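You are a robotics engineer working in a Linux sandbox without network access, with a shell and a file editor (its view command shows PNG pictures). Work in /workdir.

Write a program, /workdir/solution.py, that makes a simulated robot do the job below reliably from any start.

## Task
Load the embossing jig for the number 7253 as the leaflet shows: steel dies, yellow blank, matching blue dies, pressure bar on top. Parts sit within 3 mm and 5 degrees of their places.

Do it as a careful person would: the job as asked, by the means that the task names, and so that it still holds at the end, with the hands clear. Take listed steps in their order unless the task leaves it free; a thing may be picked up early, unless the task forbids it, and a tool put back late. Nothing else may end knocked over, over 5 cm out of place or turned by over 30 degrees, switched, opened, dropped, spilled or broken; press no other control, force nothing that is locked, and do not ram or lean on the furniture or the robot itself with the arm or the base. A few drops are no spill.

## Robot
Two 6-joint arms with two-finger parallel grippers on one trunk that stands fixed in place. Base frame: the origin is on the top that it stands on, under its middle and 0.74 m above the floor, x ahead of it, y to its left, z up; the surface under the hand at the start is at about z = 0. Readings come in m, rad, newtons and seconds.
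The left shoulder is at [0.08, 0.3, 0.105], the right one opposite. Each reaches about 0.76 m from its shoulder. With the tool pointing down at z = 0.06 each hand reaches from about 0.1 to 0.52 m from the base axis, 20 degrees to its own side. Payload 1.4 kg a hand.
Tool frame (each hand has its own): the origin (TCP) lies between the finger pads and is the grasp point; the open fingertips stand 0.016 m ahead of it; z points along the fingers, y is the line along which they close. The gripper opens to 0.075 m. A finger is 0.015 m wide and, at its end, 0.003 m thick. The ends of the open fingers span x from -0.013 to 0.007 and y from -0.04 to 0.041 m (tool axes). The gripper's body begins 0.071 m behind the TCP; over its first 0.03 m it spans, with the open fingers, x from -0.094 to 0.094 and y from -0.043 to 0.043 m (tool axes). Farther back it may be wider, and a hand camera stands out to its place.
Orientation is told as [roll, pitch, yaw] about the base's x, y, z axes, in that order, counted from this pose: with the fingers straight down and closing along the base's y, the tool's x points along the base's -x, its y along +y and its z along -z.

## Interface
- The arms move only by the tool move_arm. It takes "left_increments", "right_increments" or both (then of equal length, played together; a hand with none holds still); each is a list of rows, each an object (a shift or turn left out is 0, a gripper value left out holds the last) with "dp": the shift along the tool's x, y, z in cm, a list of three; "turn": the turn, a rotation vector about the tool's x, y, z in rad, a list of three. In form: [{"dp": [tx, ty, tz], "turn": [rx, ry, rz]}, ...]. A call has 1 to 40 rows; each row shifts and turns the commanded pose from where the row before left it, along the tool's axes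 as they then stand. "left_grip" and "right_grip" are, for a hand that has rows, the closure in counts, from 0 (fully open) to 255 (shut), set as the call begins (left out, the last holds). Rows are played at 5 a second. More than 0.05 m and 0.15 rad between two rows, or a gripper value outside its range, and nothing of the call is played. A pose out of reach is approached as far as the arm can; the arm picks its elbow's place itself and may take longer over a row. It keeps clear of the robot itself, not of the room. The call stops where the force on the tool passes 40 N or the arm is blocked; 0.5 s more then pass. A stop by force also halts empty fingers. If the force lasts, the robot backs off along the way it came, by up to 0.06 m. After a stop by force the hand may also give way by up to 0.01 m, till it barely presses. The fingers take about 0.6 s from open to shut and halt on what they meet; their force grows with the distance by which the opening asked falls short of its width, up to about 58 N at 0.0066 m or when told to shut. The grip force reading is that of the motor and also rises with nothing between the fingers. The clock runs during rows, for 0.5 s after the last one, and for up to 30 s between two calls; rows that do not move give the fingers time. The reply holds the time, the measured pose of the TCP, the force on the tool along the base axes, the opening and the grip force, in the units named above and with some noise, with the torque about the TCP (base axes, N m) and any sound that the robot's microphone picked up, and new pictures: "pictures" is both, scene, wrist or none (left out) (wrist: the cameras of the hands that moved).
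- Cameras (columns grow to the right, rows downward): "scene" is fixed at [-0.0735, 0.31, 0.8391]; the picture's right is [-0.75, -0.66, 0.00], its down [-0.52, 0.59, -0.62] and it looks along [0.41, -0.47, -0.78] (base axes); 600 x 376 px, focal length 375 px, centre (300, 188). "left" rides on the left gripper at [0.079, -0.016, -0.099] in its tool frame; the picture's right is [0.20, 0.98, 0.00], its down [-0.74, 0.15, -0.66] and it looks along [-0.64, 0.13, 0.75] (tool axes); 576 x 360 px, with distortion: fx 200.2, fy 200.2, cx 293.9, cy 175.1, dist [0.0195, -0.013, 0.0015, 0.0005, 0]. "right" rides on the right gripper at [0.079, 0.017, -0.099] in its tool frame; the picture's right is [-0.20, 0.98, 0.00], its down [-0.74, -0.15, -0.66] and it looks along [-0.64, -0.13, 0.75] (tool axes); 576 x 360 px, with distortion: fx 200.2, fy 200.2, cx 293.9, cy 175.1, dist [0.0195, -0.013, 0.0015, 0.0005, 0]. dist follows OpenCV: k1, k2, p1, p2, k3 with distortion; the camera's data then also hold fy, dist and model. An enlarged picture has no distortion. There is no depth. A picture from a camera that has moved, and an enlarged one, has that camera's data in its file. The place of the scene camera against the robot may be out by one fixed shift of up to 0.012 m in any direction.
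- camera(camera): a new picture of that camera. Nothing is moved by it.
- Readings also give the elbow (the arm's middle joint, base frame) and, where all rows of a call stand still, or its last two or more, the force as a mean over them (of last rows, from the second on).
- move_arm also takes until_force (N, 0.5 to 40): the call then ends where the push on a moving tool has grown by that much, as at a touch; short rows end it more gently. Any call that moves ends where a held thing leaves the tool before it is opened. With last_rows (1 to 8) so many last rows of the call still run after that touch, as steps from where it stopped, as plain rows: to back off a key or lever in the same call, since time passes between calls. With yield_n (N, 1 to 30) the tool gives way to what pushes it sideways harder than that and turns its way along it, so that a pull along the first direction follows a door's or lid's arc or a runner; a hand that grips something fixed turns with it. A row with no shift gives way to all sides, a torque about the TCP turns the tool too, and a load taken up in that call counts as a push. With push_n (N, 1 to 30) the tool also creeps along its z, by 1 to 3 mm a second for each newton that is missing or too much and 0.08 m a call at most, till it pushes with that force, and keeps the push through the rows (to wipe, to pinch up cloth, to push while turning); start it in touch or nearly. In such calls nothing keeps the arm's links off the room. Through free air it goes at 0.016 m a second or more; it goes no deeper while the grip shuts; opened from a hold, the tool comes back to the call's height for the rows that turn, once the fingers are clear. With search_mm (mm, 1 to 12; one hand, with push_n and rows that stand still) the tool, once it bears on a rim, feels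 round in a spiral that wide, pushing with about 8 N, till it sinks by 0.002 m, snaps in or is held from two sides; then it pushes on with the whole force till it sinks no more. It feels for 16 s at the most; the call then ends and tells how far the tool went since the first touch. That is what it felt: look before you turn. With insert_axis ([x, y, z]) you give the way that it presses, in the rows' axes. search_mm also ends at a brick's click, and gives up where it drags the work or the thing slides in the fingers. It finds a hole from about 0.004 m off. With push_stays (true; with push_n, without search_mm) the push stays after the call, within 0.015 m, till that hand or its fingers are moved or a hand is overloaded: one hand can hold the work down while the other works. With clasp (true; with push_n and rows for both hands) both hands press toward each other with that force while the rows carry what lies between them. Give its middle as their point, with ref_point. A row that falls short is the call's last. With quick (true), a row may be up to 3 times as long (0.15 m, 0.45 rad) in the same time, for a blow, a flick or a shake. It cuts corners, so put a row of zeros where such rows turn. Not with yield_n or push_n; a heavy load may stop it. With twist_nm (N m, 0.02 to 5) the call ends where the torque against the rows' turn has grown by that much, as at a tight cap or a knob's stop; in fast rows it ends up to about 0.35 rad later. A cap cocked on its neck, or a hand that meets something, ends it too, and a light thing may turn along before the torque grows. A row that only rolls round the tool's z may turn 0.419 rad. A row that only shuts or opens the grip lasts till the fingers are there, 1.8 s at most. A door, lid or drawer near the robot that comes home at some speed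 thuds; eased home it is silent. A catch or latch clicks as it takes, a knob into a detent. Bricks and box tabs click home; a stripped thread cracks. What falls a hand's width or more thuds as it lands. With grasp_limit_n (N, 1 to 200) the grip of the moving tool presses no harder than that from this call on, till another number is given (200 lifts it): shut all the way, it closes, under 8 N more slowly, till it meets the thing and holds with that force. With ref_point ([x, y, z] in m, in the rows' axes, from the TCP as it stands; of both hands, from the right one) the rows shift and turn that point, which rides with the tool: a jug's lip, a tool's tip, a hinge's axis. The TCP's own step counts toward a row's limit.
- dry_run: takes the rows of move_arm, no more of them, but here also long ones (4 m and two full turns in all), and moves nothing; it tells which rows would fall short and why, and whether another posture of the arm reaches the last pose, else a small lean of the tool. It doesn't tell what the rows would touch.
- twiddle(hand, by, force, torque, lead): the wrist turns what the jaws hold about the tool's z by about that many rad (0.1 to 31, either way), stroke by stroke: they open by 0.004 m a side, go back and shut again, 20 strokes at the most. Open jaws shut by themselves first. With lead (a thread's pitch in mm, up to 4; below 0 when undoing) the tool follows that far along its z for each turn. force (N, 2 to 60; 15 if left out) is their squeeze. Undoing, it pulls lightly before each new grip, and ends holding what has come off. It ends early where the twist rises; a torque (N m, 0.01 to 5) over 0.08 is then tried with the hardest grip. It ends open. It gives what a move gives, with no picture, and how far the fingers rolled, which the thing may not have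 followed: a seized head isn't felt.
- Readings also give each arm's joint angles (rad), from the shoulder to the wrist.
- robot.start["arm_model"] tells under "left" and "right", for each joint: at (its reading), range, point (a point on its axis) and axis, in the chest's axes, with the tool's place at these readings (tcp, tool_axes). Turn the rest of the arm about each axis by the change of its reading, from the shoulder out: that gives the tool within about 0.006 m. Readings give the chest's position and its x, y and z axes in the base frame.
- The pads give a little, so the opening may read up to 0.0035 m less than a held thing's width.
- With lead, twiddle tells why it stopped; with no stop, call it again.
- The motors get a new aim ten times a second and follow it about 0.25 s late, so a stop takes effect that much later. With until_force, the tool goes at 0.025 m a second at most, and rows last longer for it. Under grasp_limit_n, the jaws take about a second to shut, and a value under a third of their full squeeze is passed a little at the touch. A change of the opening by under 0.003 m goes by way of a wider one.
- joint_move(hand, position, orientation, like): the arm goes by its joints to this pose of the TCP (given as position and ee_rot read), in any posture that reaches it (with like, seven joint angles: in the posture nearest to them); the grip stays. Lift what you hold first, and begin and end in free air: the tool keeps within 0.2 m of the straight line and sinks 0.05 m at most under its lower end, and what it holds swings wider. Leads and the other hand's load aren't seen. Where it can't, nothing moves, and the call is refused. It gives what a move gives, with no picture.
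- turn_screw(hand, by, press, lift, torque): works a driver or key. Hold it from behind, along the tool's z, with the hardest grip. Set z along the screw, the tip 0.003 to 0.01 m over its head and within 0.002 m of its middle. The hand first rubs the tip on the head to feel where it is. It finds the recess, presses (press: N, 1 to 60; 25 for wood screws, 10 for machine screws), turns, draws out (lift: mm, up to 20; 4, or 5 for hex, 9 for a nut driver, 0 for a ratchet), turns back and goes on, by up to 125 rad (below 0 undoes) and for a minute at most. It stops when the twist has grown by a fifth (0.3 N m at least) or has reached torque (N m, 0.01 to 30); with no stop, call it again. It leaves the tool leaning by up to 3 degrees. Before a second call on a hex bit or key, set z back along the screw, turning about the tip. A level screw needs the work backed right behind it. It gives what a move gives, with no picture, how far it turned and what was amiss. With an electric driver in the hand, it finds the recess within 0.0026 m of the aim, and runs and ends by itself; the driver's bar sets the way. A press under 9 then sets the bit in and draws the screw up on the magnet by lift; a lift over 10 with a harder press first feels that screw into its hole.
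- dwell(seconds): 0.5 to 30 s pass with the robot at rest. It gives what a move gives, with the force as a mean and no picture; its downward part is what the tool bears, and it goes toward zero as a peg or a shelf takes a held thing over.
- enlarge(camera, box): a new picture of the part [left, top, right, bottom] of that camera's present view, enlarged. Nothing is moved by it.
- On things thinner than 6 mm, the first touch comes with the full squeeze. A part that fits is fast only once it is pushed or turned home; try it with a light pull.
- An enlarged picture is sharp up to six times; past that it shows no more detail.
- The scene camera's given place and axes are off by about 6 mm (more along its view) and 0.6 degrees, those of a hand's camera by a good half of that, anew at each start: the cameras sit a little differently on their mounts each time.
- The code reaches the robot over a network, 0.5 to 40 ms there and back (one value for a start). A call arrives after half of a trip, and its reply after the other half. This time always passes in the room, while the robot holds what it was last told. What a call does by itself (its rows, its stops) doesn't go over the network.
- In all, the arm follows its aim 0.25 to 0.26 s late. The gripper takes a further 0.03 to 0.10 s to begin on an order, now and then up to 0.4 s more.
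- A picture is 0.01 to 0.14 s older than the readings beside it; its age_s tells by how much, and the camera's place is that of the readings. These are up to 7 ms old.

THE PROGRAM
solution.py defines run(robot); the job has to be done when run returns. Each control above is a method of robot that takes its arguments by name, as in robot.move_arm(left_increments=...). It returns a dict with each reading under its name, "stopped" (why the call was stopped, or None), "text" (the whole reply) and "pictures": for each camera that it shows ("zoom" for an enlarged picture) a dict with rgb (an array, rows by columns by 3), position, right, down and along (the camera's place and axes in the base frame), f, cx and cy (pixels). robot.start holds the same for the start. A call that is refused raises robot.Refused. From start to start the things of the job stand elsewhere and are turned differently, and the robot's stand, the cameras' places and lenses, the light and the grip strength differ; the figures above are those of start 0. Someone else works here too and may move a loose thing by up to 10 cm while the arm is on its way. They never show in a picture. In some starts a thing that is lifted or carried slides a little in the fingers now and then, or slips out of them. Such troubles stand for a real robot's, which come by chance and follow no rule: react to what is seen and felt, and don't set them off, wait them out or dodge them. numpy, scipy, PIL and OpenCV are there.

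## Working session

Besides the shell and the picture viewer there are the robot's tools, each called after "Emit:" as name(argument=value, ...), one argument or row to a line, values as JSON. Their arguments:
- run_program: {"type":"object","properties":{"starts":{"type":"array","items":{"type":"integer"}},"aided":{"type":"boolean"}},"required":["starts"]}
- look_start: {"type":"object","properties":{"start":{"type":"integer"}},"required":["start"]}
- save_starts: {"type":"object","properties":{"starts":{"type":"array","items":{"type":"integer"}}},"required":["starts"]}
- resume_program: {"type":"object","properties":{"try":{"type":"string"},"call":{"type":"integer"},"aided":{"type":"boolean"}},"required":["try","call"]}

Start 0 reads:
time_s: 0.0
left_position: [0.3967, 0.2951, 0.1276]
left_ee_rot: [-0.007, 0.007, 0.002]
left_contact_force: [0.9, 0.1, 0.5]
left_ft_torque: [0.0, 0.02, -0.02]
left_gripper_width: 0.075
left_grip_force: 0.0
left_joint angles: [0.009, 0.435, 0.0, 1.285, 1.429, 1.564, 0.01]
left_elbow: [0.1906, 0.2982, 0.3419]
right_position: [0.1842, -0.53, 0.1235]
right_ee_rot: [-0.002, 0.005, 0.0]
right_contact_force: [0.2, 0.4, -0.3]
right_ft_torque: [-0.01, 0.03, 0.0]
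right_gripper_width: 0.0748
right_grip_force: 0.1
right_joint angles: [-0.935, 0.049, 0.0, 1.782, 1.312, 1.578, -0.935]
right_elbow: [0.0816, -0.3241, 0.3718]
chest position: [-0.0002, -0.0001, 0.105]
chest axes: [[1.0, 0.0, 0.0], [0.0, 1.0, 0.0], [0.0, 0.0, 1.0]]
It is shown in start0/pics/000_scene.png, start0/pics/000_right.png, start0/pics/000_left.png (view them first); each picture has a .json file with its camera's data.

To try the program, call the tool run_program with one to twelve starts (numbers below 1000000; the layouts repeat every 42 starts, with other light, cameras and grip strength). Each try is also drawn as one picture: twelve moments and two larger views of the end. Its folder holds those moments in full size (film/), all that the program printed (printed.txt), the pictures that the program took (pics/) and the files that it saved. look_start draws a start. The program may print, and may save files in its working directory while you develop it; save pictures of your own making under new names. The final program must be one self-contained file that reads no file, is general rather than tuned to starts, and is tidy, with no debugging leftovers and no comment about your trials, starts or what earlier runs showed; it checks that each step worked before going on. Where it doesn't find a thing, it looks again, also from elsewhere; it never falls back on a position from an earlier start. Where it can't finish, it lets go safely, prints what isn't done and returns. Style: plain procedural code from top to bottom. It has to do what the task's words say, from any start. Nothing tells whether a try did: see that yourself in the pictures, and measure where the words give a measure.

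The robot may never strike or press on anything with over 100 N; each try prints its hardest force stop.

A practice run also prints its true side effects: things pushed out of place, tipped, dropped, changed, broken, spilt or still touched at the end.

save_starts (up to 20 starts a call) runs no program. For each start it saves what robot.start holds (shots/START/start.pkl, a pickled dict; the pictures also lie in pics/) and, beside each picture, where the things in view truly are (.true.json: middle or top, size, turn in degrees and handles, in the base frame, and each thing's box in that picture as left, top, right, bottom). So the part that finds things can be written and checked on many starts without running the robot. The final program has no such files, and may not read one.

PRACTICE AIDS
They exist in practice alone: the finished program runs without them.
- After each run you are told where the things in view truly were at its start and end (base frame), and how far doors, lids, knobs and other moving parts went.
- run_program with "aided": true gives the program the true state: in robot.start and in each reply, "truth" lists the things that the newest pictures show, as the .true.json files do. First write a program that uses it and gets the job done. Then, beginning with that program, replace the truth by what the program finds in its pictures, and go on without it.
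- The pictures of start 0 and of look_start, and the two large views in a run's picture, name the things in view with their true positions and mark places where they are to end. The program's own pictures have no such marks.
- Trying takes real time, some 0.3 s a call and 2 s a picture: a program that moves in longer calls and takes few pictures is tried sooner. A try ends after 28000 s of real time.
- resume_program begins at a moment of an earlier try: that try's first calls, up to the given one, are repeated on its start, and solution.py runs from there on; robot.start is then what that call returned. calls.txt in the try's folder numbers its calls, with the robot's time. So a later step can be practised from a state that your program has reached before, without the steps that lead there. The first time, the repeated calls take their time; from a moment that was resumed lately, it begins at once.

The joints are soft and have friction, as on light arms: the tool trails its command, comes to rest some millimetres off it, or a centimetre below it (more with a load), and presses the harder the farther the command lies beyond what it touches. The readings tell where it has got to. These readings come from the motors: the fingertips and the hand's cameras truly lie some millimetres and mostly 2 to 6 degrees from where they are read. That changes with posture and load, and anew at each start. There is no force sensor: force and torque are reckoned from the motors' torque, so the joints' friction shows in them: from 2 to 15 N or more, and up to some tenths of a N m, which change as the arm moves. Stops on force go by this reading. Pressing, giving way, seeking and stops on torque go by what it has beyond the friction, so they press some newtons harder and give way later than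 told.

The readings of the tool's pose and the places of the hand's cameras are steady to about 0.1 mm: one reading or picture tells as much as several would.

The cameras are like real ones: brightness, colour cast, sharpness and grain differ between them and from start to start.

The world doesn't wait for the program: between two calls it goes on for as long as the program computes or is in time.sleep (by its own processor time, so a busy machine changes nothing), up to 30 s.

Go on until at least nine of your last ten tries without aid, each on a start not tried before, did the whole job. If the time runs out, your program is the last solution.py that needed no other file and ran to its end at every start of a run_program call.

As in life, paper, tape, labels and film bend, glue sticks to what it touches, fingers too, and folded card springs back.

```bash
cd /workdir; ls -laR . | head -50; cat start0/pics/*.json; nproc; free -g; python3 -V; pip list 2>/dev/null
```

```text
.:
total 16
drwxr-xr-x  4 agent agent 4096 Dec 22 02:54 .
drwxr-xr-x 22 root  root  4096 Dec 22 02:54 ..
drwxr-xr-x  2 agent agent 4096 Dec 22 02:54 pics
drwxr-xr-x  3 agent agent 4096 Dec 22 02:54 start0

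./pics:
total 8
drwxr-xr-x 2 agent agent 4096 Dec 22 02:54 .
drwxr-xr-x 4 agent agent 4096 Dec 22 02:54 ..

./start0:
total 12
drwxr-xr-x 3 agent agent 4096 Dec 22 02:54 .
drwxr-xr-x 4 agent agent 4096 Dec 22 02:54 ..
drwxr-xr-x 2 agent agent 4096 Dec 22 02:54 pics

./start0/pics:
total 908
drwxr-xr-x 2 agent agent   4096 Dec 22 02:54 .
drwxr-xr-x 3 agent agent   4096 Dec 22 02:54 ..
-rw-r--r-- 1 agent agent    274 Jan  1  1970 000_left.json
-rw-r--r-- 1 agent agent 260059 Jan  1  1970 000_left.png
-rw-r--r-- 1 agent agent    276 Jan  1  1970 000_right.json
-rw-r--r-- 1 agent agent 274056 Jan  1  1970 000_right.png
-rw-r--r-- 1 agent agent    196 Jan  1  1970 000_scene.json
-rw-r--r-- 1 agent agent 369866 Jan  1  1970 000_scene.png
{"position": [0.32, 0.2799, 0.2276], "right": [-0.2061, 0.9785, -0.0065], "down": [0.7425, 0.1607, 0.6502], "along": [0.6373, 0.1292, -0.7598], "f": 200.2, "cx": 293.9, "cy": 175.1, "fy": 200.2, "dist": [0.0195, -0.013, 0.0015, 0.0005, 0], "model": "radial", "age_s": 0.032}{"position": [0.1053, -0.5134, 0.223], "right": [0.2019, 0.9794, -0.004], "down": [0.7425, -0.1504, 0.6527], "along": [0.6387, -0.1348, -0.7576], "f": 200.2, "cx": 293.9, "cy": 175.1, "fy": 200.2, "dist": [0.0195, -0.013, 0.0015, 0.0005, 0], "model": "radial", "age_s": 0.052}{"position": [-0.0735, 0.31, 0.8391], "right": [-0.753, -0.658, 0.0], "down": [-0.5164, 0.5909, -0.6198], "along": [0.4078, -0.4667, -0.7848], "f": 374.8, "cx": 300.0, "cy": 188.0, "age_s": 0.077}2
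               total        used        free      shared  buff/cache   available
Mem:               3           0           3           0           0           3
Swap:              0           0           0
Python 3.13.15
```

View /workdir/start0/pics/000_scene.png

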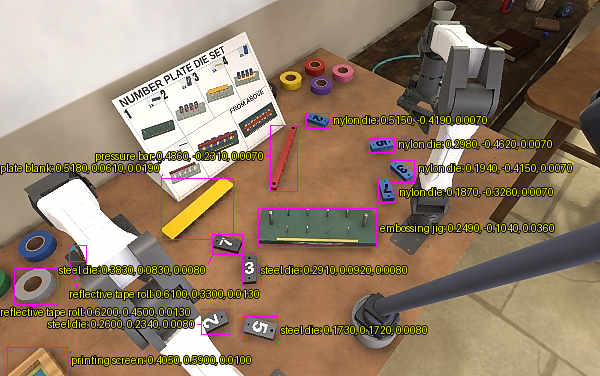

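View /workdir/start0/pics/000_right.png

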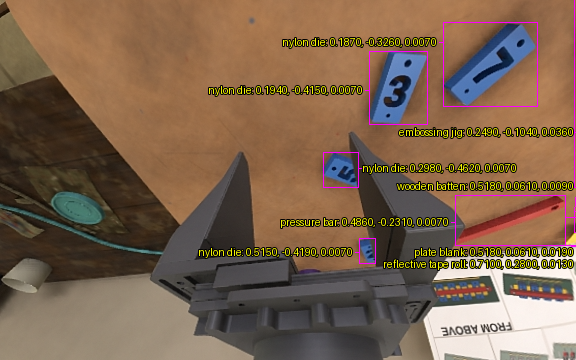

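View /workdir/start0/pics/000_left.png

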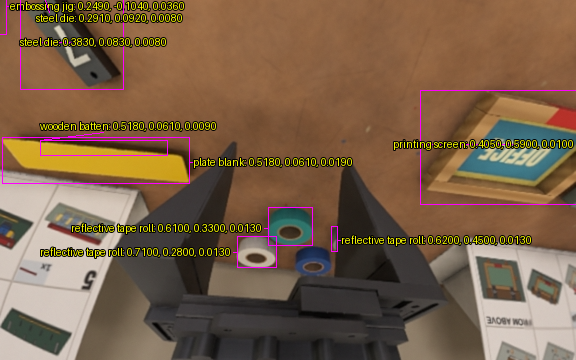

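Emit:
save_starts(
  starts=[0,1,2,3,4,5,6,7,8,9,10,11,12,13,14,15,16,17,18,19],
)

```text
shots/0: start.pkl, pics/000_scene.true.json, pics/000_right.true.json, pics/000_left.true.json
shots/1: start.pkl, pics/000_scene.true.json, pics/000_right.true.json, pics/000_left.true.json
shots/2: start.pkl, pics/000_scene.true.json, pics/000_right.true.json, pics/000_left.true.json
shots/3: start.pkl, pics/000_scene.true.json, pics/000_right.true.json, pics/000_left.true.json
shots/4: start.pkl, pics/000_scene.true.json, pics/000_right.true.json, pics/000_left.true.json
shots/5: start.pkl, pics/000_scene.true.json, pics/000_right.true.json, pics/000_left.true.json
shots/6: start.pkl, pics/000_scene.true.json, pics/000_right.true.json, pics/000_left.true.json
shots/7: start.pkl, pics/000_scene.true.json, pics/000_right.true.json, pics/000_left.true.json
shots/8: start.pkl, pics/000_scene.true.json, pics/000_right.true.json, pics/000_left.true.json
shots/9: start.pkl, pics/000_scene.true.json, pics/000_right.true.json, pics/000_left.true.json
shots/10: start.pkl, pics/000_scene.true.json, pics/000_right.true.json, pics/000_left.true.json
shots/11: start.pkl, pics/000_scene.true.json, pics/000_right.true.json, pics/000_left.true.json
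shots/12: start.pkl, pics/000_scene.true.json, pics/000_right.true.json, pics/000_left.true.json
shots/13: start.pkl, pics/000_scene.true.json, pics/000_right.true.json, pics/000_left.true.json
shots/14: start.pkl, pics/000_scene.true.json, pics/000_right.true.json, pics/000_left.true.json
shots/15: start.pkl, pics/000_scene.true.json, pics/000_right.true.json, pics/000_left.true.json
shots/16: start.pkl, pics/000_scene.true.json, pics/000_right.true.json, pics/000_left.true.json
shots/17: start.pkl, pics/000_scene.true.json, pics/000_right.true.json, pics/000_left.true.json
shots/18: start.pkl, pics/000_scene.true.json, pics/000_right.true.json, pics/000_left.true.json
shots/19: start.pkl, pics/000_scene.true.json, pics/000_right.true.json, pics/000_left.true.json
```

Emit:
look_start(
  start=1,
)

```text
time_s: 0.0
left_position: [0.3959, 0.2959, 0.121]
left_ee_rot: [-0.005, 0.011, 0.0]
left_contact_force: [-0.7, -0.2, 0.1]
left_ft_torque: [-0.02, -0.02, 0.03]
left_gripper_width: 0.0749
left_grip_force: 0.1
left_joint angles: [0.009, 0.431, 0.0, 1.316, 1.403, 1.566, 0.009]
left_elbow: [0.1918, 0.2991, 0.3445]
right_position: [0.3969, -0.2954, 0.1244]
right_ee_rot: [0.007, 0.017, -0.002]
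right_contact_force: [-0.9, -0.2, 0.0]
right_ft_torque: [0.01, 0.02, -0.02]
right_gripper_width: 0.075
right_grip_force: 0.1
right_joint angles: [0.009, 0.445, 0.0, 1.285, 1.429, 1.564, 0.01]
right_elbow: [0.1959, -0.2987, 0.3425]
chest position: [0.0, 0.0003, 0.1051]
chest axes: [[1.0, 0.0, 0.0], [0.0, 1.0, 0.0], [0.0, 0.0, 1.0]]
pictures: runs/002_start1/pics/000_scene.png, runs/002_start1/pics/000_right.png, runs/002_start1/pics/000_left.png
```

```bash
cd /workdir; ls -R shots/0 runs; cat shots/0/pics/000_scene.true.json; python3 -c "
import pickle
d=pickle.load(open('shots/0/start.pkl','rb'))
for k,v in d.items():
    if k=='pictures':
        for c,p in v.items(): print(c,{a:(b if a!='rgb' else b.shape) for a,b in p.items()})
    else: print(k,repr(v))
"; python3 -c "
import cv2,scipy,numpy,PIL;print(cv2.__version__,scipy.__version__,numpy.__version__,PIL.__version__)"; python3 -c "import matplotlib" ; python3 -c "import mujoco"; python3 -c "import torch"; python3 -c "import sklearn"; which gcc
```

```text
runs:
002_start1

runs/002_start1:
pics

runs/002_start1/pics:
000_left.json
000_left.png
000_right.json
000_right.png
000_scene.json
000_scene.png

shots/0:
pics
start.pkl

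shots/0/pics:
000_left.json
000_left.png
000_left.true.json
000_right.json
000_right.png
000_right.true.json
000_scene.json
000_scene.png
000_scene.true.json
{"time_s": 0.0, "things": [{"name": "embossing jig", "centre": [0.249, -0.104, 0.036], "size": [0.29, 0.1, 0.071], "yaw": -140.0, "tilt": 0, "foot_top_z": [0.0, 0.071], "box": [258, 208, 376, 247]}, {"name": "plate blank", "centre": [0.518, 0.061, 0.019], "size": [0.22, 0.045, 0.001], "yaw": -85.0, "tilt": 0, "foot_top_z": [0.018, 0.019], "box": [161, 178, 233, 239]}, {"name": "pressure bar", "centre": [0.486, -0.231, 0.007], "size": [0.26, 0.018, 0.014], "yaw": 119.0, "tilt": 0, "foot_top_z": [0.0, 0.014], "box": [270, 125, 297, 191]}, {"name": "steel die", "centre": [0.383, 0.083, 0.008], "size": [0.032, 0.068, 0.016], "yaw": -63.0, "tilt": 0, "foot_top_z": [0.0, 0.016], "box": [212, 234, 242, 254]}, {"name": "steel die", "centre": [0.26, 0.234, 0.008], "size": [0.032, 0.068, 0.016], "yaw": -21.0, "tilt": 0, "foot_top_z": [0.0, 0.016], "box": [201, 309, 229, 334]}, {"name": "steel die", "centre": [0.173, 0.172, 0.008], "size": [0.032, 0.068, 0.016], "yaw": 118.0, "tilt": 0, "foot_top_z": [0.0, 0.016], "box": [243, 316, 277, 341]}, {"name": "steel die", "centre": [0.291, 0.092, 0.008], "size": [0.032, 0.068, 0.016], "yaw": -133.0, "tilt": 0, "foot_top_z": [0.0, 0.016], "box": [242, 255, 257, 285]}, {"name": "nylon die", "centre": [0.187, -0.326, 0.007], "size": [0.032, 0.068, 0.014], "yaw": 47.0, "tilt": 0, "foot_top_z": [0.0, 0.014], "box": [378, 179, 395, 202]}, {"name": "nylon die", "centre": [0.515, -0.419, 0.007], "size": [0.032, 0.068, 0.014], "yaw": 105.0, "tilt": 0, "foot_top_z": [0.0, 0.014], "box": [306, 113, 329, 128]}, {"name": "nylon die", "centre": [0.298, -0.462, 0.007], "size": [0.032, 0.068, 0.014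], "yaw": 147.0, "tilt": 0, "foot_top_z": [0.0, 0.014], "box": [369, 138, 394, 152]}, {"name": "nylon die", "centre": [0.194, -0.415, 0.007], "size": [0.032, 0.068, 0.014], "yaw": 76.0, "tilt": 0, "foot_top_z": [0.0, 0.014], "box": [389, 160, 414, 182]}, {"name": "reflective tape roll", "centre": [0.61, 0.33, 0.013], "size": [0.076, 0.076, 0.025], "yaw": -180.0, "tilt": 0, "foot_top_z": [0.0, 0.025], "box": [69, 245, 86, 261]}, {"name": "wooden batten", "centre": [0.518, 0.061, 0.009], "size": [0.16, 0.024, 0.018], "yaw": -85.0, "tilt": 0, "foot_top_z": [0.0, 0.018]}, {"name": "reflective tape roll", "centre": [0.62, 0.45, 0.013], "size": [0.076, 0.076, 0.025], "yaw": -180.0, "tilt": 0, "foot_top_z": [0.0, 0.025], "box": [14, 268, 57, 304]}, {"name": "printing screen", "centre": [0.405, 0.59, 0.01], "size": [0.19, 0.13, 0.02], "yaw": -87.0, "tilt": 0, "foot_top_z": [0.0, 0.02], "box": [7, 347, 67, 376]}, {"name": "reflective tape roll", "centre": [0.71, 0.28, 0.013], "size": [0.076, 0.076, 0.025], "yaw": 180.0, "tilt": 0, "foot_top_z": [0.0, 0.025]}]}stopped None
text 'time_s: 0.0\nleft_position: [0.3967, 0.2951, 0.1276]\nleft_ee_rot: [-0.007, 0.007, 0.002]\nleft_contact_force: [0.9, 0.1, 0.5]\nleft_ft_torque: [0.0, 0.02, -0.02]\nleft_gripper_width: 0.075\nleft_grip_force: 0.0\nleft_joint angles: [0.009, 0.435, 0.0, 1.285, 1.429, 1.564, 0.01]\nleft_elbow: [0.1906, 0.2982, 0.3419]\nright_position: [0.1842, -0.53, 0.1235]\nright_ee_rot: [-0.002, 0.005, 0.0]\nright_contact_force: [0.2, 0.4, -0.3]\nright_ft_torque: [-0.01, 0.03, 0.0]\nright_gripper_width: 0.0748\nright_grip_force: 0.1\nright_joint angles: [-0.935, 0.049, 0.0, 1.782, 1.312, 1.578, -0.935]\nright_elbow: [0.0816, -0.3241, 0.3718]\nchest position: [-0.0002, -0.0001, 0.105]\nchest axes: [[1.0, 0.0, 0.0], [0.0, 1.0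, 0.0], [0.0, 0.0, 1.0]]'
time_s 0.0
left_position [0.3967, 0.2951, 0.1276]
left_ee_rot [-0.007, 0.007, 0.002]
left_contact_force [0.9, 0.1, 0.5]
left_ft_torque [0.0, 0.02, -0.02]
left_gripper_width 0.075
left_grip_force 0.0
left_joint angles [0.009, 0.435, 0.0, 1.285, 1.429, 1.564, 0.01]
left_elbow [0.1906, 0.2982, 0.3419]
right_position [0.1842, -0.53, 0.1235]
right_ee_rot [-0.002, 0.005, 0.0]
right_contact_force [0.2, 0.4, -0.3]
right_ft_torque [-0.01, 0.03, 0.0]
right_gripper_width 0.0748
right_grip_force 0.1
right_joint angles [-0.935, 0.049, 0.0, 1.782, 1.312, 1.578, -0.935]
right_elbow [0.0816, -0.3241, 0.3718]
chest position [-0.0002, -0.0001, 0.105]
chest axes [[1.0, 0.0, 0.0], [0.0, 1.0, 0.0], [0.0, 0.0, 1.0]]
scene {'position': array([-0.0735,  0.31  ,  0.8391]), 'right': array([-0.753, -0.658,  0.   ]), 'down': array([-0.5164,  0.5909, -0.6198]), 'along': array([ 0.4078, -0.4667, -0.7848]), 'f': 374.8, 'cx': 300.0, 'cy': 188.0, 'age_s': 0.077, 'rgb': (376, 600, 3)}
right {'position': array([ 0.1053, -0.5134,  0.223 ]), 'right': array([ 0.2019,  0.9794, -0.004 ]), 'down': array([ 0.7425, -0.1504,  0.6527]), 'along': array([ 0.6387, -0.1348, -0.7576]), 'f': 200.2, 'cx': 293.9, 'cy': 175.1, 'fy': 200.2, 'dist': array([ 0.0195, -0.013 ,  0.0015,  0.0005,  0.    ]), 'model': 'radial', 'age_s': 0.052, 'rgb': (360, 576, 3)}
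left {'position': array([0.32  , 0.2799, 0.2276]), 'right': array([-0.2061,  0.9785, -0.0065]), 'down': array([0.7425, 0.1607, 0.6502]), 'along': array([ 0.6373,  0.1292, -0.7598]), 'f': 200.2, 'cx': 293.9, 'cy': 175.1, 'fy': 200.2, 'dist': array([ 0.0195, -0.013 ,  0.0015,  0.0005,  0.    ]), 'model': 'radial', 'age_s': 0.032, 'rgb': (360, 576, 3)}
arm_model {'left': {'at': [0.00908, 0.43511, 0.0, 1.28369, 1.42942, 1.56329, 0.01065], 'range': [[-2.58309, 3.01942], [-1.53589, 2.05949], [0.0, 0.0], [0.03491, 3.05433], [-1.53589, 1.53589], [0.03491, 3.10669], [-2.05949, 2.05949]], 'point': [[0.06, 0.3, -0.0409], [0.08, 0.2998, 0.0], [0.08, 0.2998, 0.0], [0.1913, 0.2988, 0.2394], [0.4424, 0.2965, 0.2626], [0.4814, 0.2962, 0.1884], [0.4417, 0.2963, 0.1533]], 'axis': [[0.0, 0.0, -1.0], [0.0091, 1.0, 0.0], [0.0, 0.0, 0.0], [0.0091, 1.0, 0.0], [0.0091, 1.0, 0.0], [0.9999, -0.0091, -0.0067], [0.0068, 0.0075, 1.0]], 'slides': [False, False, False, False, False, False, False], 'tcp': [0.3968, 0.2952, 0.0226], 'tool_axes': [[-1.0, -0.0016, 0.0068], [-0.0017, 1.0, -0.0074], [-0.0068, -0.0075, -1.0]]}, 'right': {'at': [-0.93619, 0.04957, 0.0, 1.78111, 1.31249, 1.5769, -0.9355], 'range': [[-2.58309, 3.01942], [-1.53589, 2.05949], [0.0, 0.0], [0.03491, 3.05433], [-1.53589, 1.53589], [0.03491, 3.10669], [-2.05949, 2.05949]], 'point': [[0.06, -0.3, -0.0409], [0.0719, -0.3161, 0.0], [0.0719, -0.3161, 0.0], [0.0796, -0.3266, 0.2637], [0.2292, -0.5297, 0.2588], [0.2525, -0.5614, 0.1847], [0.2289, -0.5297, 0.1495]], 'axis': [[0.0, 0.0, 1.0], [0.8053, 0.5929, 0.0], [0.0, 0.0, 0.0], [0.8053, 0.5929, 0.0], [0.8053, 0.5929, 0.0], [-0.5929, 0.8053, 0.0015], [-0.0058, -0.0025, -1.0]], 'slides': [False, False, False, False, False, False, False], 'tcp': [0.1841, -0.53, 0.0187], 'tool_axes': [[-1.0,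 0.0006, 0.0058], [0.0006, 1.0, -0.0025], [-0.0058, -0.0025, -1.0]]}}
4.12.0 1.16.1 2.3.5 12.3.0Traceback (most recent call last):
  File "<string>", line 1, in <module>
    import matplotlib
ModuleNotFoundError: No module named 'matplotlib'
Traceback (most recent call last):
  File "<string>", line 1, in <module>
    import torch
ModuleNotFoundError: No module named 'torch'
Traceback (most recent call last):
  File "<string>", line 1, in <module>
    import sklearn
ModuleNotFoundError: No module named 'sklearn'
which: no gcc in (/usr/local/sbin:/usr/local/bin:/usr/sbin:/usr/bin:/sbin:/bin)
```

View /workdir/runs/002_start1/pics/000_scene.png

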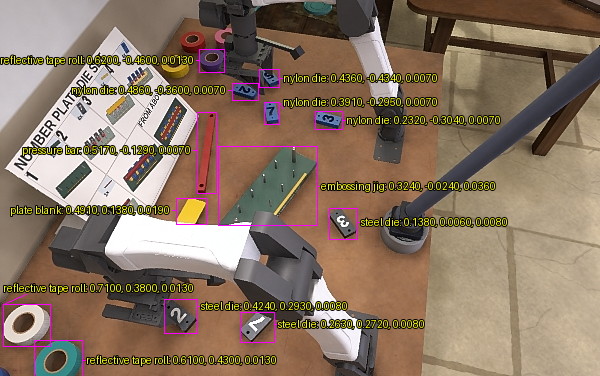

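Emit:
save_starts(
  starts=[20,21,22,23,24,25,26,27,28,29,30,31],
)

```text
shots/20: start.pkl, pics/000_scene.true.json, pics/000_right.true.json, pics/000_left.true.json
shots/21: start.pkl, pics/000_scene.true.json, pics/000_right.true.json, pics/000_left.true.json
shots/22: start.pkl, pics/000_scene.true.json, pics/000_right.true.json, pics/000_left.true.json
shots/23: start.pkl, pics/000_scene.true.json, pics/000_right.true.json, pics/000_left.true.json
shots/24: start.pkl, pics/000_scene.true.json, pics/000_right.true.json, pics/000_left.true.json
shots/25: start.pkl, pics/000_scene.true.json, pics/000_right.true.json, pics/000_left.true.json
shots/26: start.pkl, pics/000_scene.true.json, pics/000_right.true.json, pics/000_left.true.json
shots/27: start.pkl, pics/000_scene.true.json, pics/000_right.true.json, pics/000_left.true.json
shots/28: start.pkl, pics/000_scene.true.json, pics/000_right.true.json, pics/000_left.true.json
shots/29: start.pkl, pics/000_scene.true.json, pics/000_right.true.json, pics/000_left.true.json
shots/30: start.pkl, pics/000_scene.true.json, pics/000_right.true.json, pics/000_left.true.json
shots/31: start.pkl, pics/000_scene.true.json, pics/000_right.true.json, pics/000_left.true.json
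```

```bash
cd /workdir; mkdir -p dev tmp; cat > dev/mont.py <<'E'
import sys,cv2,numpy as np
def mont(files,out,cols=3,scale=1.0,labels=None):
    ims=[cv2.imread(f) if isinstance(f,str) else f for f in files]
    ims=[cv2.resize(i,None,fx=scale,fy=scale,interpolation=cv2.INTER_AREA if scale<1 else cv2.INTER_CUBIC) for i in ims]
    h=max(i.shape[0] for i in ims);w=max(i.shape[1] for i in ims)
    rows=(len(ims)+cols-1)//cols
    M=np.zeros((rows*h,cols*w,3),np.uint8)
    for k,i in enumerate(ims):
        r,c=divmod(k,cols); M[r*h:r*h+i.shape[0],c*w:c*w+i.shape[1]]=i
        t=labels[k] if labels else (files[k][-28:] if isinstance(files[k],str) else str(k))
        cv2.putText(M,t,(c*w+3,r*h+12),0,0.4,(0,255,255),1)
    cv2.imwrite(out,M)
if __name__=='__main__':
    mont(sys.argv[4:],sys.argv[1],int(sys.argv[2]),float(sys.argv[3]))
E
python3 dev/mont.py tmp/m.png 3 1 $(for i in 0 1 2 3 4 5 6 7 8 9 10 11; do echo shots/$i/pics/000_scene.png; done)
python3 - <<'E'
import json,pickle
for s in range(20):
    d=pickle.load(open(f'shots/{s}/start.pkl','rb'))
    T={}
    for c in ['scene','left','right']:
        for t in json.load(open(f'shots/{s}/pics/000_{c}.true.json'))['things']:
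            T[(t['name'],tuple(t['centre']))]=t
    p=d['pictures']['scene']
    print(s,'cam',p['position'],p['f'],'L',d['left_position'],'R',d['right_position'])
    print('   ',[(n[0][:9],n[1][:2],t['yaw']) for n,t in T.items() if n[0] in('embossing jig','plate blank','pressure bar')], [t['size'] for n,t in T.items() if n[0] in('embossing jig','plate blank','pressure bar')])
    print('    S',[(n[1][:2]) for n,t in T.items() if n[0] in('steel die',)],'N',[(n[1][:2]) for n,t in T.items() if n[0] in('nylon die',)], set(n[0] for n in T)-{'steel die','nylon die','embossing jig','plate blank','pressure bar','wooden batten','reflective tape roll'})
E
```

```text
0 cam [-0.0735  0.31    0.8391] 374.8 L [0.3967, 0.2951, 0.1276] R [0.1842, -0.53, 0.1235]
    [('embossing', (0.249, -0.104), -140.0), ('plate bla', (0.518, 0.061), -85.0), ('pressure ', (0.486, -0.231), 119.0)] [[0.29, 0.1, 0.071], [0.22, 0.045, 0.001], [0.26, 0.018, 0.014]]
    S [(0.383, 0.083), (0.26, 0.234), (0.173, 0.172), (0.291, 0.092)] N [(0.187, -0.326), (0.515, -0.419), (0.298, -0.462), (0.194, -0.415)] {'printing screen'}
1 cam [0.1115 0.5082 0.8858] 430.4 L [0.3959, 0.2959, 0.121] R [0.3969, -0.2954, 0.1244]
    [('embossing', (0.324, -0.024), -109.0), ('plate bla', (0.491, 0.138), -95.0), ('pressure ', (0.517, -0.129), 104.0)] [[0.29, 0.1, 0.071], [0.22, 0.045, 0.001], [0.26, 0.018, 0.014]]
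    S [(0.263, 0.272), (0.424, 0.293), (0.292, 0.183), (0.138, 0.006)] N [(0.391, -0.295), (0.486, -0.36), (0.436, -0.434), (0.232, -0.304)] set()
2 cam [-0.4518 -0.6733  1.0891] 516.5 L [0.3968, 0.2952, 0.126] R [0.3976, -0.2951, 0.1245]
    [('embossing', (0.345, -0.03), -90.0), ('plate bla', (0.488, 0.168), -99.0), ('pressure ', (0.506, -0.163), 79.0)] [[0.29, 0.1, 0.071], [0.22, 0.045, 0.001], [0.26, 0.018, 0.014]]
    S [(0.214, 0.048), (0.294, 0.262), (0.318, 0.177), (0.174, 0.17)] N [(0.121, -0.067), (0.257, -0.323), (0.293, -0.459), (0.214, -0.018)] set()
3 cam [0.1409 0.4767 0.8549] 410.9 L [0.397, 0.2955, 0.1271] R [0.3962, -0.2953, 0.1244]
    [('embossing', (0.249, -0.062), -15.0), ('plate bla', (0.453, 0.164), -97.0), ('pressure ', (0.448, -0.16), -89.0)] [[0.29, 0.1, 0.071], [0.22, 0.045, 0.001], [0.26, 0.018, 0.014]]
    S [(0.192, 0.083), (0.357, 0.18), (0.297, 0.29)] N [(0.493, -0.155), (0.268, -0.263), (0.171, -0.211), (0.352, -0.378)] set()
4 cam [-0.4798  0.7111  0.8572] 516.5 L [0.3969, 0.296, 0.1181] R [0.3983, -0.2957, 0.1237]
    [('embossing', (0.265, -0.329), 75.0), ('plate bla', (0.466, -0.223), -106.0), ('pressure ', (0.449, -0.552), -91.0)] [[0.29, 0.1, 0.071], [0.22, 0.045, 0.001], [0.26, 0.018, 0.014]]
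    S [(0.555, -0.055), (0.385, 0.062), (0.163, -0.101), (0.356, -0.05)] N [(0.539, -0.624), (0.11, -0.495), (0.532, -0.395), (0.368, -0.758)] {'embossing leaflet', 'printing screen'}
5 cam [-0.119  -0.4296  0.896 ] 462.3 L [0.3956, 0.2954, 0.1215] R [0.3956, -0.2955, 0.1249]
    [('embossing', (0.345, -0.03), -90.0), ('plate bla', (0.475, 0.113), -69.0), ('pressure ', (0.497, -0.144), -113.0)] [[0.29, 0.1, 0.071], [0.22, 0.045, 0.001], [0.26, 0.018, 0.014]]
    S [(0.437, 0.304), (0.34, 0.182), (0.233, 0.022), (0.233, 0.326)] N [(0.229, -0.054), (0.4, -0.382), (0.299, -0.418), (0.25, -0.158)] set()
6 cam [-0.0328  0.7042  1.0868] 516.5 L [0.3969, 0.2956, 0.1274] R [0.3962, -0.2957, 0.1246]
    [('embossing', (0.271, -0.083), 154.0), ('plate bla', (0.487, 0.033), -92.0), ('pressure ', (0.512, -0.273), -85.0)] [[0.29, 0.1, 0.071], [0.22, 0.045, 0.001], [0.26, 0.018, 0.014]]
    S [(0.152, 0.178), (0.347, 0.089), (0.141, 0.089), (0.298, 0.28)] N [(0.204, -0.464), (0.349, -0.34), (0.421, -0.477), (0.259, -0.358)] {'embossing leaflet', 'printing screen'}
7 cam [-0.0468  0.4547  0.8234] 436.6 L [0.3964, 0.2956, 0.1273] R [0.3964, -0.2954, 0.1245]
    [('embossing', (0.239, -0.156), -88.0), ('plate bla', (0.463, 0.089), -79.0), ('pressure ', (0.474, -0.305), 111.0)] [[0.29, 0.1, 0.071], [0.22, 0.045, 0.001], [0.26, 0.018, 0.014]]
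    S [(0.369, -0.056), (0.276, 0.293), (0.363, -0.26), (0.544, 0.015)] N [(0.423, -0.517), (0.314, -0.378), (0.354, -0.123), (0.222, -0.409)] {'embossing leaflet', 'printing screen'}
8 cam [-0.5227  0.5611  0.972 ] 516.5 L [0.3966, 0.2957, 0.1338] R [0.3929, -0.2954, 0.1281]
    [('embossing', (0.345, -0.13), -90.0), ('plate bla', (0.469, 0.04), -77.0), ('pressure ', (0.265, -0.529), 26.0)] [[0.29, 0.1, 0.071], [0.22, 0.045, 0.001], [0.26, 0.018, 0.014]]
    S [(0.494, 0.26), (0.149, 0.044), (0.314, 0.127), (0.484, -0.09)] N [(0.4, -0.325), (0.239, -0.408), (0.219, -0.197), (0.453, -0.416)] {'embossing leaflet', 'printing screen'}
9 cam [-0.2865 -0.7011  1.1909] 516.5 L [0.3982, 0.296, 0.1158] R [0.3975, -0.2953, 0.124]
    [('embossing', (0.345, -0.03), -90.0), ('plate bla', (0.494, 0.117), -96.0), ('pressure ', (0.479, -0.361), -77.0)] [[0.29, 0.1, 0.071], [0.22, 0.045, 0.001], [0.26, 0.018, 0.014]]
    S [(0.325, 0.209), (0.318, 0.291), (0.455, 0.298), (0.158, 0.039)] N [(0.18, -0.433), (0.225, -0.043), (0.367, -0.325), (0.244, -0.272)] set()
10 cam [0.4511 0.8918 0.718 ] 425.2 L [0.397, 0.2951, 0.1101] R [0.3019, -0.2963, 0.1276]
    [('embossing', (0.301, 0.243), 73.0), ('plate bla', (0.539, 0.086), -132.0), ('pressure ', (0.261, -0.113), 41.0)] [[0.29, 0.1, 0.071], [0.22, 0.045, 0.001], [0.26, 0.018, 0.014]]
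    S [(0.492, 0.393), (0.529, 0.228), (0.356, 0.497), (0.688, 0.311)] N [(0.408, 0.088), (0.135, 0.09), (0.119, -0.14), (0.214, 0.006)] set()
11 cam [-0.4785  0.1971  0.8023] 516.5 L [0.3972, 0.2953, 0.1095] R [0.3036, -0.2961, 0.1268]
    [('embossing', (0.457, 0.219), 48.0), ('plate bla', (0.515, 0.126), -139.0), ('pressure ', (0.308, -0.045), -102.0)] [[0.29, 0.1, 0.071], [0.22, 0.045, 0.001], [0.26, 0.018, 0.014]]
    S [(0.252, 0.273), (0.378, 0.299), (0.732, 0.216), (0.284, 0.395)] N [(0.092, 0.078), (0.203, -0.216), (0.266, 0.095), (0.202, 0.039)] set()
12 cam [0.1226 0.5601 0.8698] 470.7 L [0.3978, 0.2949, 0.1208] R [0.3975, -0.2953, 0.1244]
    [('embossing', (0.345, -0.03), -90.0), ('plate bla', (0.494, 0.077), -90.0), ('pressure ', (0.481, -0.385), 126.0)] [[0.29, 0.1, 0.071], [0.22, 0.045, 0.001], [0.26, 0.018, 0.014]]
    S [(0.406, 0.2), (0.432, 0.347), (0.187, 0.097), (0.213, 0.252)] N [(0.344, -0.258), (0.269, -0.341), (0.474, -0.101), (0.229, -0.127)] set()
13 cam [-0.3611  0.9307  1.4   ] 516.5 L [0.3967, 0.2956, 0.1157] R [0.3977, -0.2956, 0.1239]
    [('embossing', (0.345, -0.03), -90.0), ('plate bla', (0.47, 0.178), -73.0), ('pressure ', (0.508, -0.186), 102.0)] [[0.29, 0.1, 0.071], [0.22, 0.045, 0.001], [0.26, 0.018, 0.014]]
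    S [(0.385, 0.372), (0.23, 0.312), (0.187, -0.034), (0.262, 0.23)] N [(0.223, -0.206), (0.532, -0.35), (0.438, -0.143), (0.354, -0.317)] set()
14 cam [0.1236 0.2433 1.0487] 403.2 L [0.3965, 0.2955, 0.1271] R [0.3966, -0.2957, 0.1243]
    [('embossing', (0.345, -0.03), -90.0), ('plate bla', (0.443, 0.146), -86.0), ('pressure ', (0.499, -0.139), -76.0)] [[0.29, 0.1, 0.071], [0.22, 0.045, 0.001], [0.26, 0.018, 0.014]]
    S [(0.394, 0.319), (0.185, 0.385), (0.273, 0.195), (0.215, 0.015)] N [(0.465, -0.323), (0.327, -0.259), (0.272, -0.446), (0.155, -0.063)] set()
15 cam [0.0193 0.6796 1.0826] 516.5 L [0.392, 0.295, 0.1215] R [0.3971, -0.2952, 0.1242]
    [('embossing', (0.289, -0.162), -167.0), ('plate bla', (0.538, -0.055), -88.0), ('pressure ', (0.467, -0.254), -90.0)] [[0.29, 0.1, 0.071], [0.22, 0.045, 0.001], [0.26, 0.018, 0.014]]
    S [(0.364, 0.197), (0.151, 0.117), (0.198, 0.007), (0.398, -0.028)] N [(0.52, -0.33), (0.299, -0.425), (0.386, -0.52), (0.332, -0.331)] {'embossing leaflet', 'printing screen'}
16 cam [-0.2715  0.1895  0.827 ] 500.2 L [0.2974, 0.2432, 0.1274] R [0.3966, -0.2961, 0.1247]
    [('embossing', (0.336, -0.131), -45.0), ('plate bla', (0.325, 0.1), -41.0), ('pressure ', (0.539, -0.101), -40.0)] [[0.29, 0.1, 0.071], [0.22, 0.045, 0.001], [0.26, 0.018, 0.014]]
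    S [(0.188, 0.213), (0.174, 0.013), (0.1, 0.046), (0.361, -0.033)] N [(0.373, -0.311), (0.269, -0.303), (0.569, -0.246), (0.394, -0.438)] {'embossing leaflet'}
17 cam [0.7295 0.8376 0.7653] 463.2 L [0.1607, 0.5412, 0.1265] R [0.3044, -0.2961, 0.1272]
    [('embossing', (0.339, 0.276), 118.0), ('plate bla', (0.601, 0.192), -115.0), ('pressure ', (0.328, -0.123), -147.0)] [[0.29, 0.1, 0.071], [0.22, 0.045, 0.001], [0.26, 0.018, 0.014]]
    S [(0.519, 0.382), (0.437, 0.458), (0.528, 0.304), (0.64, 0.381)] N [(0.221, 0.135), (0.207, -0.07), (0.266, 0.062), (0.076, 0.121)] set()
18 cam [0.11   0.5445 0.8746] 379.2 L [0.3988, 0.2958, 0.1171] R [0.3936, -0.2951, 0.128]
    [('embossing', (0.328, -0.047), -90.0), ('plate bla', (0.486, 0.093), -95.0), ('pressure ', (0.482, -0.249), -93.0)] [[0.29, 0.1, 0.071], [0.22, 0.045, 0.001], [0.26, 0.018, 0.014]]
    S [(0.383, 0.225), (0.319, 0.386), (0.2, 0.062), (0.383, 0.145)] N [(0.194, -0.176), (0.191, -0.056), (0.31, -0.268), (0.209, -0.393)] set()
19 cam [-0.0784  0.5227  0.6908] 485.5 L [0.3954, 0.2955, 0.1208] R [0.3971, -0.2957, 0.1242]
    [('embossing', (0.194, -0.215), 91.0), ('plate bla', (0.484, 0.05), -77.0), ('pressure ', (0.332, -0.207), 75.0)] [[0.29, 0.1, 0.071], [0.22, 0.045, 0.001], [0.26, 0.018, 0.014]]
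    S [(0.291, 0.016), (0.384, 0.203), (0.481, -0.153), (0.221, 0.152)] N [(0.186, -0.002), (0.421, -0.293), (0.198, -0.446), (0.38, -0.483)] {'embossing leaflet', 'printing screen'}
```

View /workdir/tmp/m.png

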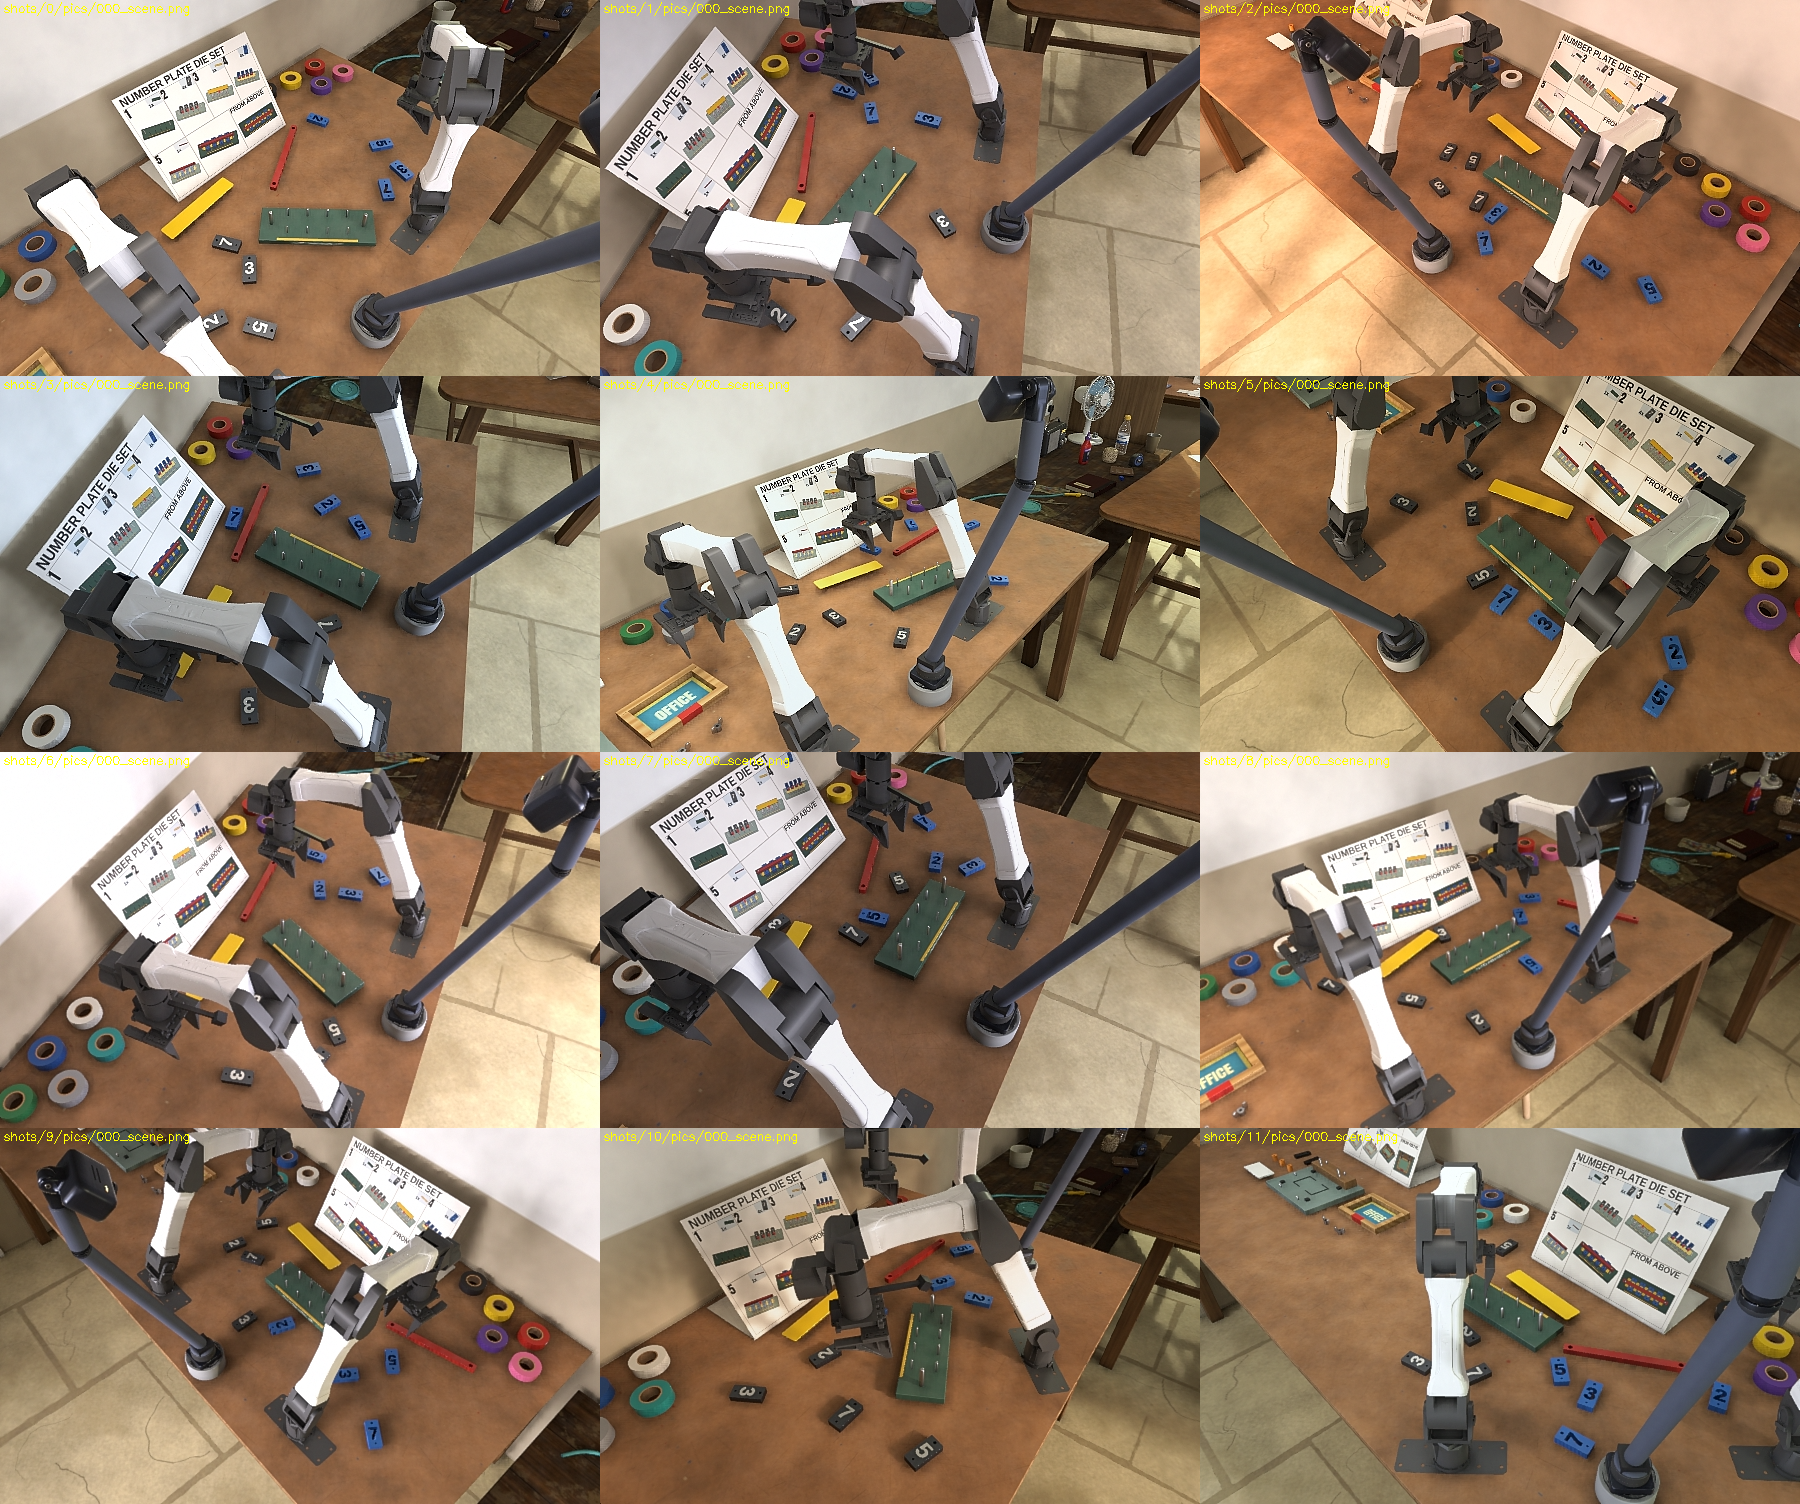

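```bash
cd /workdir; python3 dev/mont.py tmp/m.png 4 0.8 $(for i in $(seq 12 31); do echo shots/$i/pics/000_scene.png; done)
python3 - <<'E'
import json,pickle
for s in range(20,32):
    d=pickle.load(open(f'shots/{s}/start.pkl','rb'))
    T={}
    for c in ['scene','left','right']:
        for t in json.load(open(f'shots/{s}/pics/000_{c}.true.json'))['things']:
            T[(t['name'],tuple(t['centre']))]=t
    p=d['pictures']['scene']
    print(s,'cam',p['position'],p['f'],'L',d['left_position'],'R',d['right_position'])
    print('   ',[(n[0][:9],n[1][:2],t['yaw']) for n,t in T.items() if n[0] in('embossing jig','plate blank','pressure bar')], [(t['centre'],t['size'],t['yaw']) for n,t in T.items() if n[0] in('embossing leaflet',)])
    print('    S',[(n[1][:2]) for n,t in T.items() if n[0] in('steel die',)],'N',[(n[1][:2]) for n,t in T.items() if n[0] in('nylon die',)], set(n[0] for n in T)-{'steel die','nylon die','embossing jig','plate blank','pressure bar','wooden batten','reflective tape roll'})
E
cat > solution.py <<'E'
def run(robot):
    for box in ([110,25,290,205],[110,80,210,160],[160,60,260,130],[195,30,275,110],[150,130,240,200],[200,80,290,170],[250,185,385,265],[255,200,320,250],[315,200,380,250],[205,225,275,290],[360,130,425,210],[255,115,315,200],[155,170,245,245]):
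        r=robot.enlarge(camera='scene',box=box)
        p=r['pictures']['zoom']
        print(box,p['rgb'].shape,{k:v for k,v in p.items() if k!='rgb'},r['time_s'] if 'time_s' in r else None)
    print(r['text'])
    print(r.keys())
    r=robot.enlarge(camera='right',box=[360,10,560,135])
    p=r['pictures']['zoom']
    print(box,p['rgb'].shape,{k:v for k,v in p.items() if k!='rgb'})
    r=robot.enlarge(camera='right',box=[0,0,576,360])
    p=r['pictures']['zoom']
    print(box,p['rgb'].shape,{k:v for k,v in p.items() if k!='rgb'})
    r=robot.enlarge(camera='right',box=[360,50,456,110])
    p=r['pictures']['zoom']
    print(box,p['rgb'].shape,{k:v for k,v in p.items() if k!='rgb'})
    print([m for m in dir(robot) if not m.startswith('_')])
E
```

```text
20 cam [-0.4503 -0.9297  1.4691] 516.5 L [0.3964, 0.2956, 0.1289] R [0.3966, -0.2959, 0.1244]
    [('embossing', (0.345, -0.03), -90.0), ('plate bla', (0.485, 0.13), -90.0), ('pressure ', (0.465, -0.186), -105.0)] []
    S [(0.194, 0.012), (0.297, 0.264), (0.43, 0.117), (0.224, 0.368)] N [(0.181, -0.276), (0.321, -0.452), (0.203, -0.117), (0.34, -0.308)] set()
21 cam [0.6846 0.7704 0.8302] 343.6 L [0.3968, 0.2956, 0.1275] R [0.3065, -0.2961, 0.1266]
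    [('embossing', (0.327, 0.209), -152.0), ('plate bla', (0.578, 0.203), -142.0), ('pressure ', (0.408, -0.01), -163.0)] []
    S [(0.739, 0.216), (0.435, 0.403), (0.536, 0.295), (0.686, 0.456)] N [(0.075, 0.049), (0.145, -0.211), (0.208, 0.04), (0.1, 0.139)] set()
22 cam [-0.2237  0.7046  1.0599] 516.5 L [0.3973, 0.2948, 0.1132] R [0.3985, -0.2951, 0.1287]
    [('embossing', (0.345, -0.03), -90.0), ('plate bla', (0.475, 0.155), -113.0), ('pressure ', (0.47, -0.178), -105.0)] []
    S [(0.16, 0.033), (0.439, 0.357), (0.165, 0.195), (0.31, 0.268)] N [(0.203, -0.062), (0.409, -0.419), (0.191, -0.318), (0.351, -0.293)] set()
23 cam [-0.2707  0.9829  1.3583] 516.5 L [0.3984, 0.2955, 0.1131] R [0.3975, -0.2957, 0.1243]
    [('embossing', (0.26, -0.004), 32.0), ('plate bla', (0.473, 0.13), -85.0), ('pressure ', (0.449, -0.251), -91.0)] []
    S [(0.314, 0.182), (0.458, 0.299), (0.244, 0.343), (0.282, 0.264)] N [(0.269, -0.228), (0.202, -0.191), (0.548, -0.289), (0.364, -0.222)] set()
24 cam [-0.2118 -0.2115  1.3715] 516.5 L [0.3971, 0.2953, 0.1271] R [0.3975, -0.2951, 0.1247]
    [('embossing', (0.345, -0.03), -90.0), ('plate bla', (0.466, 0.06), -96.0), ('pressure ', (0.378, -0.413), -65.0)] []
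    S [(0.23, 0.1), (0.353, 0.185), (0.291, 0.31), (0.112, 0.087)] N [(0.224, -0.227), (0.461, -0.163), (0.193, -0.067), (0.225, -0.39)] set()
25 cam [0.1381 0.478  0.9024] 402.5 L [0.3966, 0.2958, 0.1286] R [0.3958, -0.2956, 0.1248]
    [('embossing', (0.345, -0.03), -90.0), ('plate bla', (0.517, 0.068), -87.0), ('pressure ', (0.513, -0.227), -106.0)] []
    S [(0.463, 0.281), (0.436, 0.079), (0.196, 0.286), (0.18, 0.056)] N [(0.221, -0.252), (0.17, -0.074), (0.144, -0.342), (0.333, -0.366)] set()
26 cam [-0.8871  0.4376  1.0792] 516.5 L [0.3043, 0.2964, 0.1338] R [0.3984, -0.2958, 0.1267]
    [('embossing', (0.298, -0.149), -47.0), ('plate bla', (0.346, 0.086), -44.0), ('pressure ', (0.555, -0.101), -34.0)] []
    S [(0.12, 0.146), (0.33, -0.03), (0.428, -0.113), (0.228, 0.189)] N [(0.225, -0.252), (0.605, -0.418), (0.497, -0.316), (0.411, -0.402)] set()
27 cam [0.5304 1.9548 1.3776] 516.5 L [0.3972, 0.2957, 0.1272] R [0.3044, -0.2959, 0.1271]
    [('embossing', (0.354, 0.247), -53.0), ('plate bla', (0.537, 0.128), -140.0), ('pressure ', (0.302, -0.087), -150.0)] []
    S [(0.567, 0.329), (0.56, 0.454), (0.483, 0.369), (0.696, 0.326)] N [(0.175, 0.055), (0.153, -0.119), (0.264, 0.082)] set()
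28 cam [-0.1202  0.5509  0.7217] 466.5 L [0.3971, 0.2954, 0.1276] R [0.397, -0.2955, 0.1237]
    [('embossing', (0.22, -0.086), 147.0), ('plate bla', (0.53, 0.077), -93.0), ('pressure ', (0.543, -0.29), -88.0)] [([0.674, -0.088, 0.133], [0.42, 0.193, 0.265], -90.0)]
    S [(0.317, 0.227), (0.169, 0.168), (0.162, 0.076), (0.418, -0.007)] N [(0.2, -0.265), (0.456, -0.317), (0.315, -0.329), (0.447, -0.103)] {'embossing leaflet'}
29 cam [-0.439   0.7145  1.4925] 516.5 L [0.3982, 0.2959, 0.1066] R [0.3975, -0.2955, 0.1244]
    [('embossing', (0.345, -0.03), -90.0), ('plate bla', (0.5, 0.071), -92.0), ('pressure ', (0.525, -0.257), 94.0)] []
    S [(0.366, 0.264), (0.236, 0.184), (0.524, 0.31), (0.259, 0.292)] N [(0.152, -0.095), (0.386, -0.376), (0.243, -0.169), (0.235, 0.003)] set()
30 cam [-0.1938  0.3799  0.7868] 494.8 L [0.3984, 0.2953, 0.1148] R [0.3954, -0.296, 0.1291]
    [('embossing', (0.196, -0.115), 83.0), ('plate bla', (0.517, 0.03), -89.0), ('pressure ', (0.437, -0.266), -76.0)] []
    S [(0.329, 0.073), (0.263, 0.202), (0.41, 0.03), (0.451, 0.248)] N [(0.329, -0.441), (0.204, -0.36), (0.327, -0.133), (0.322, -0.268)] {'printing screen'}
31 cam [-0.1445  0.7689  1.0927] 516.5 L [0.3918, 0.2956, 0.1224] R [0.3989, -0.2959, 0.1242]
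    [('embossing', (0.261, -0.009), -153.0), ('plate bla', (0.484, 0.135), -82.0), ('pressure ', (0.475, -0.133), 89.0)] []
    S [(0.535, -0.015), (0.389, 0.177), (0.249, 0.215), (0.278, 0.406)] N [(0.484, -0.33), (0.317, -0.215), (0.532, -0.179), (0.375, -0.299)] set()
```

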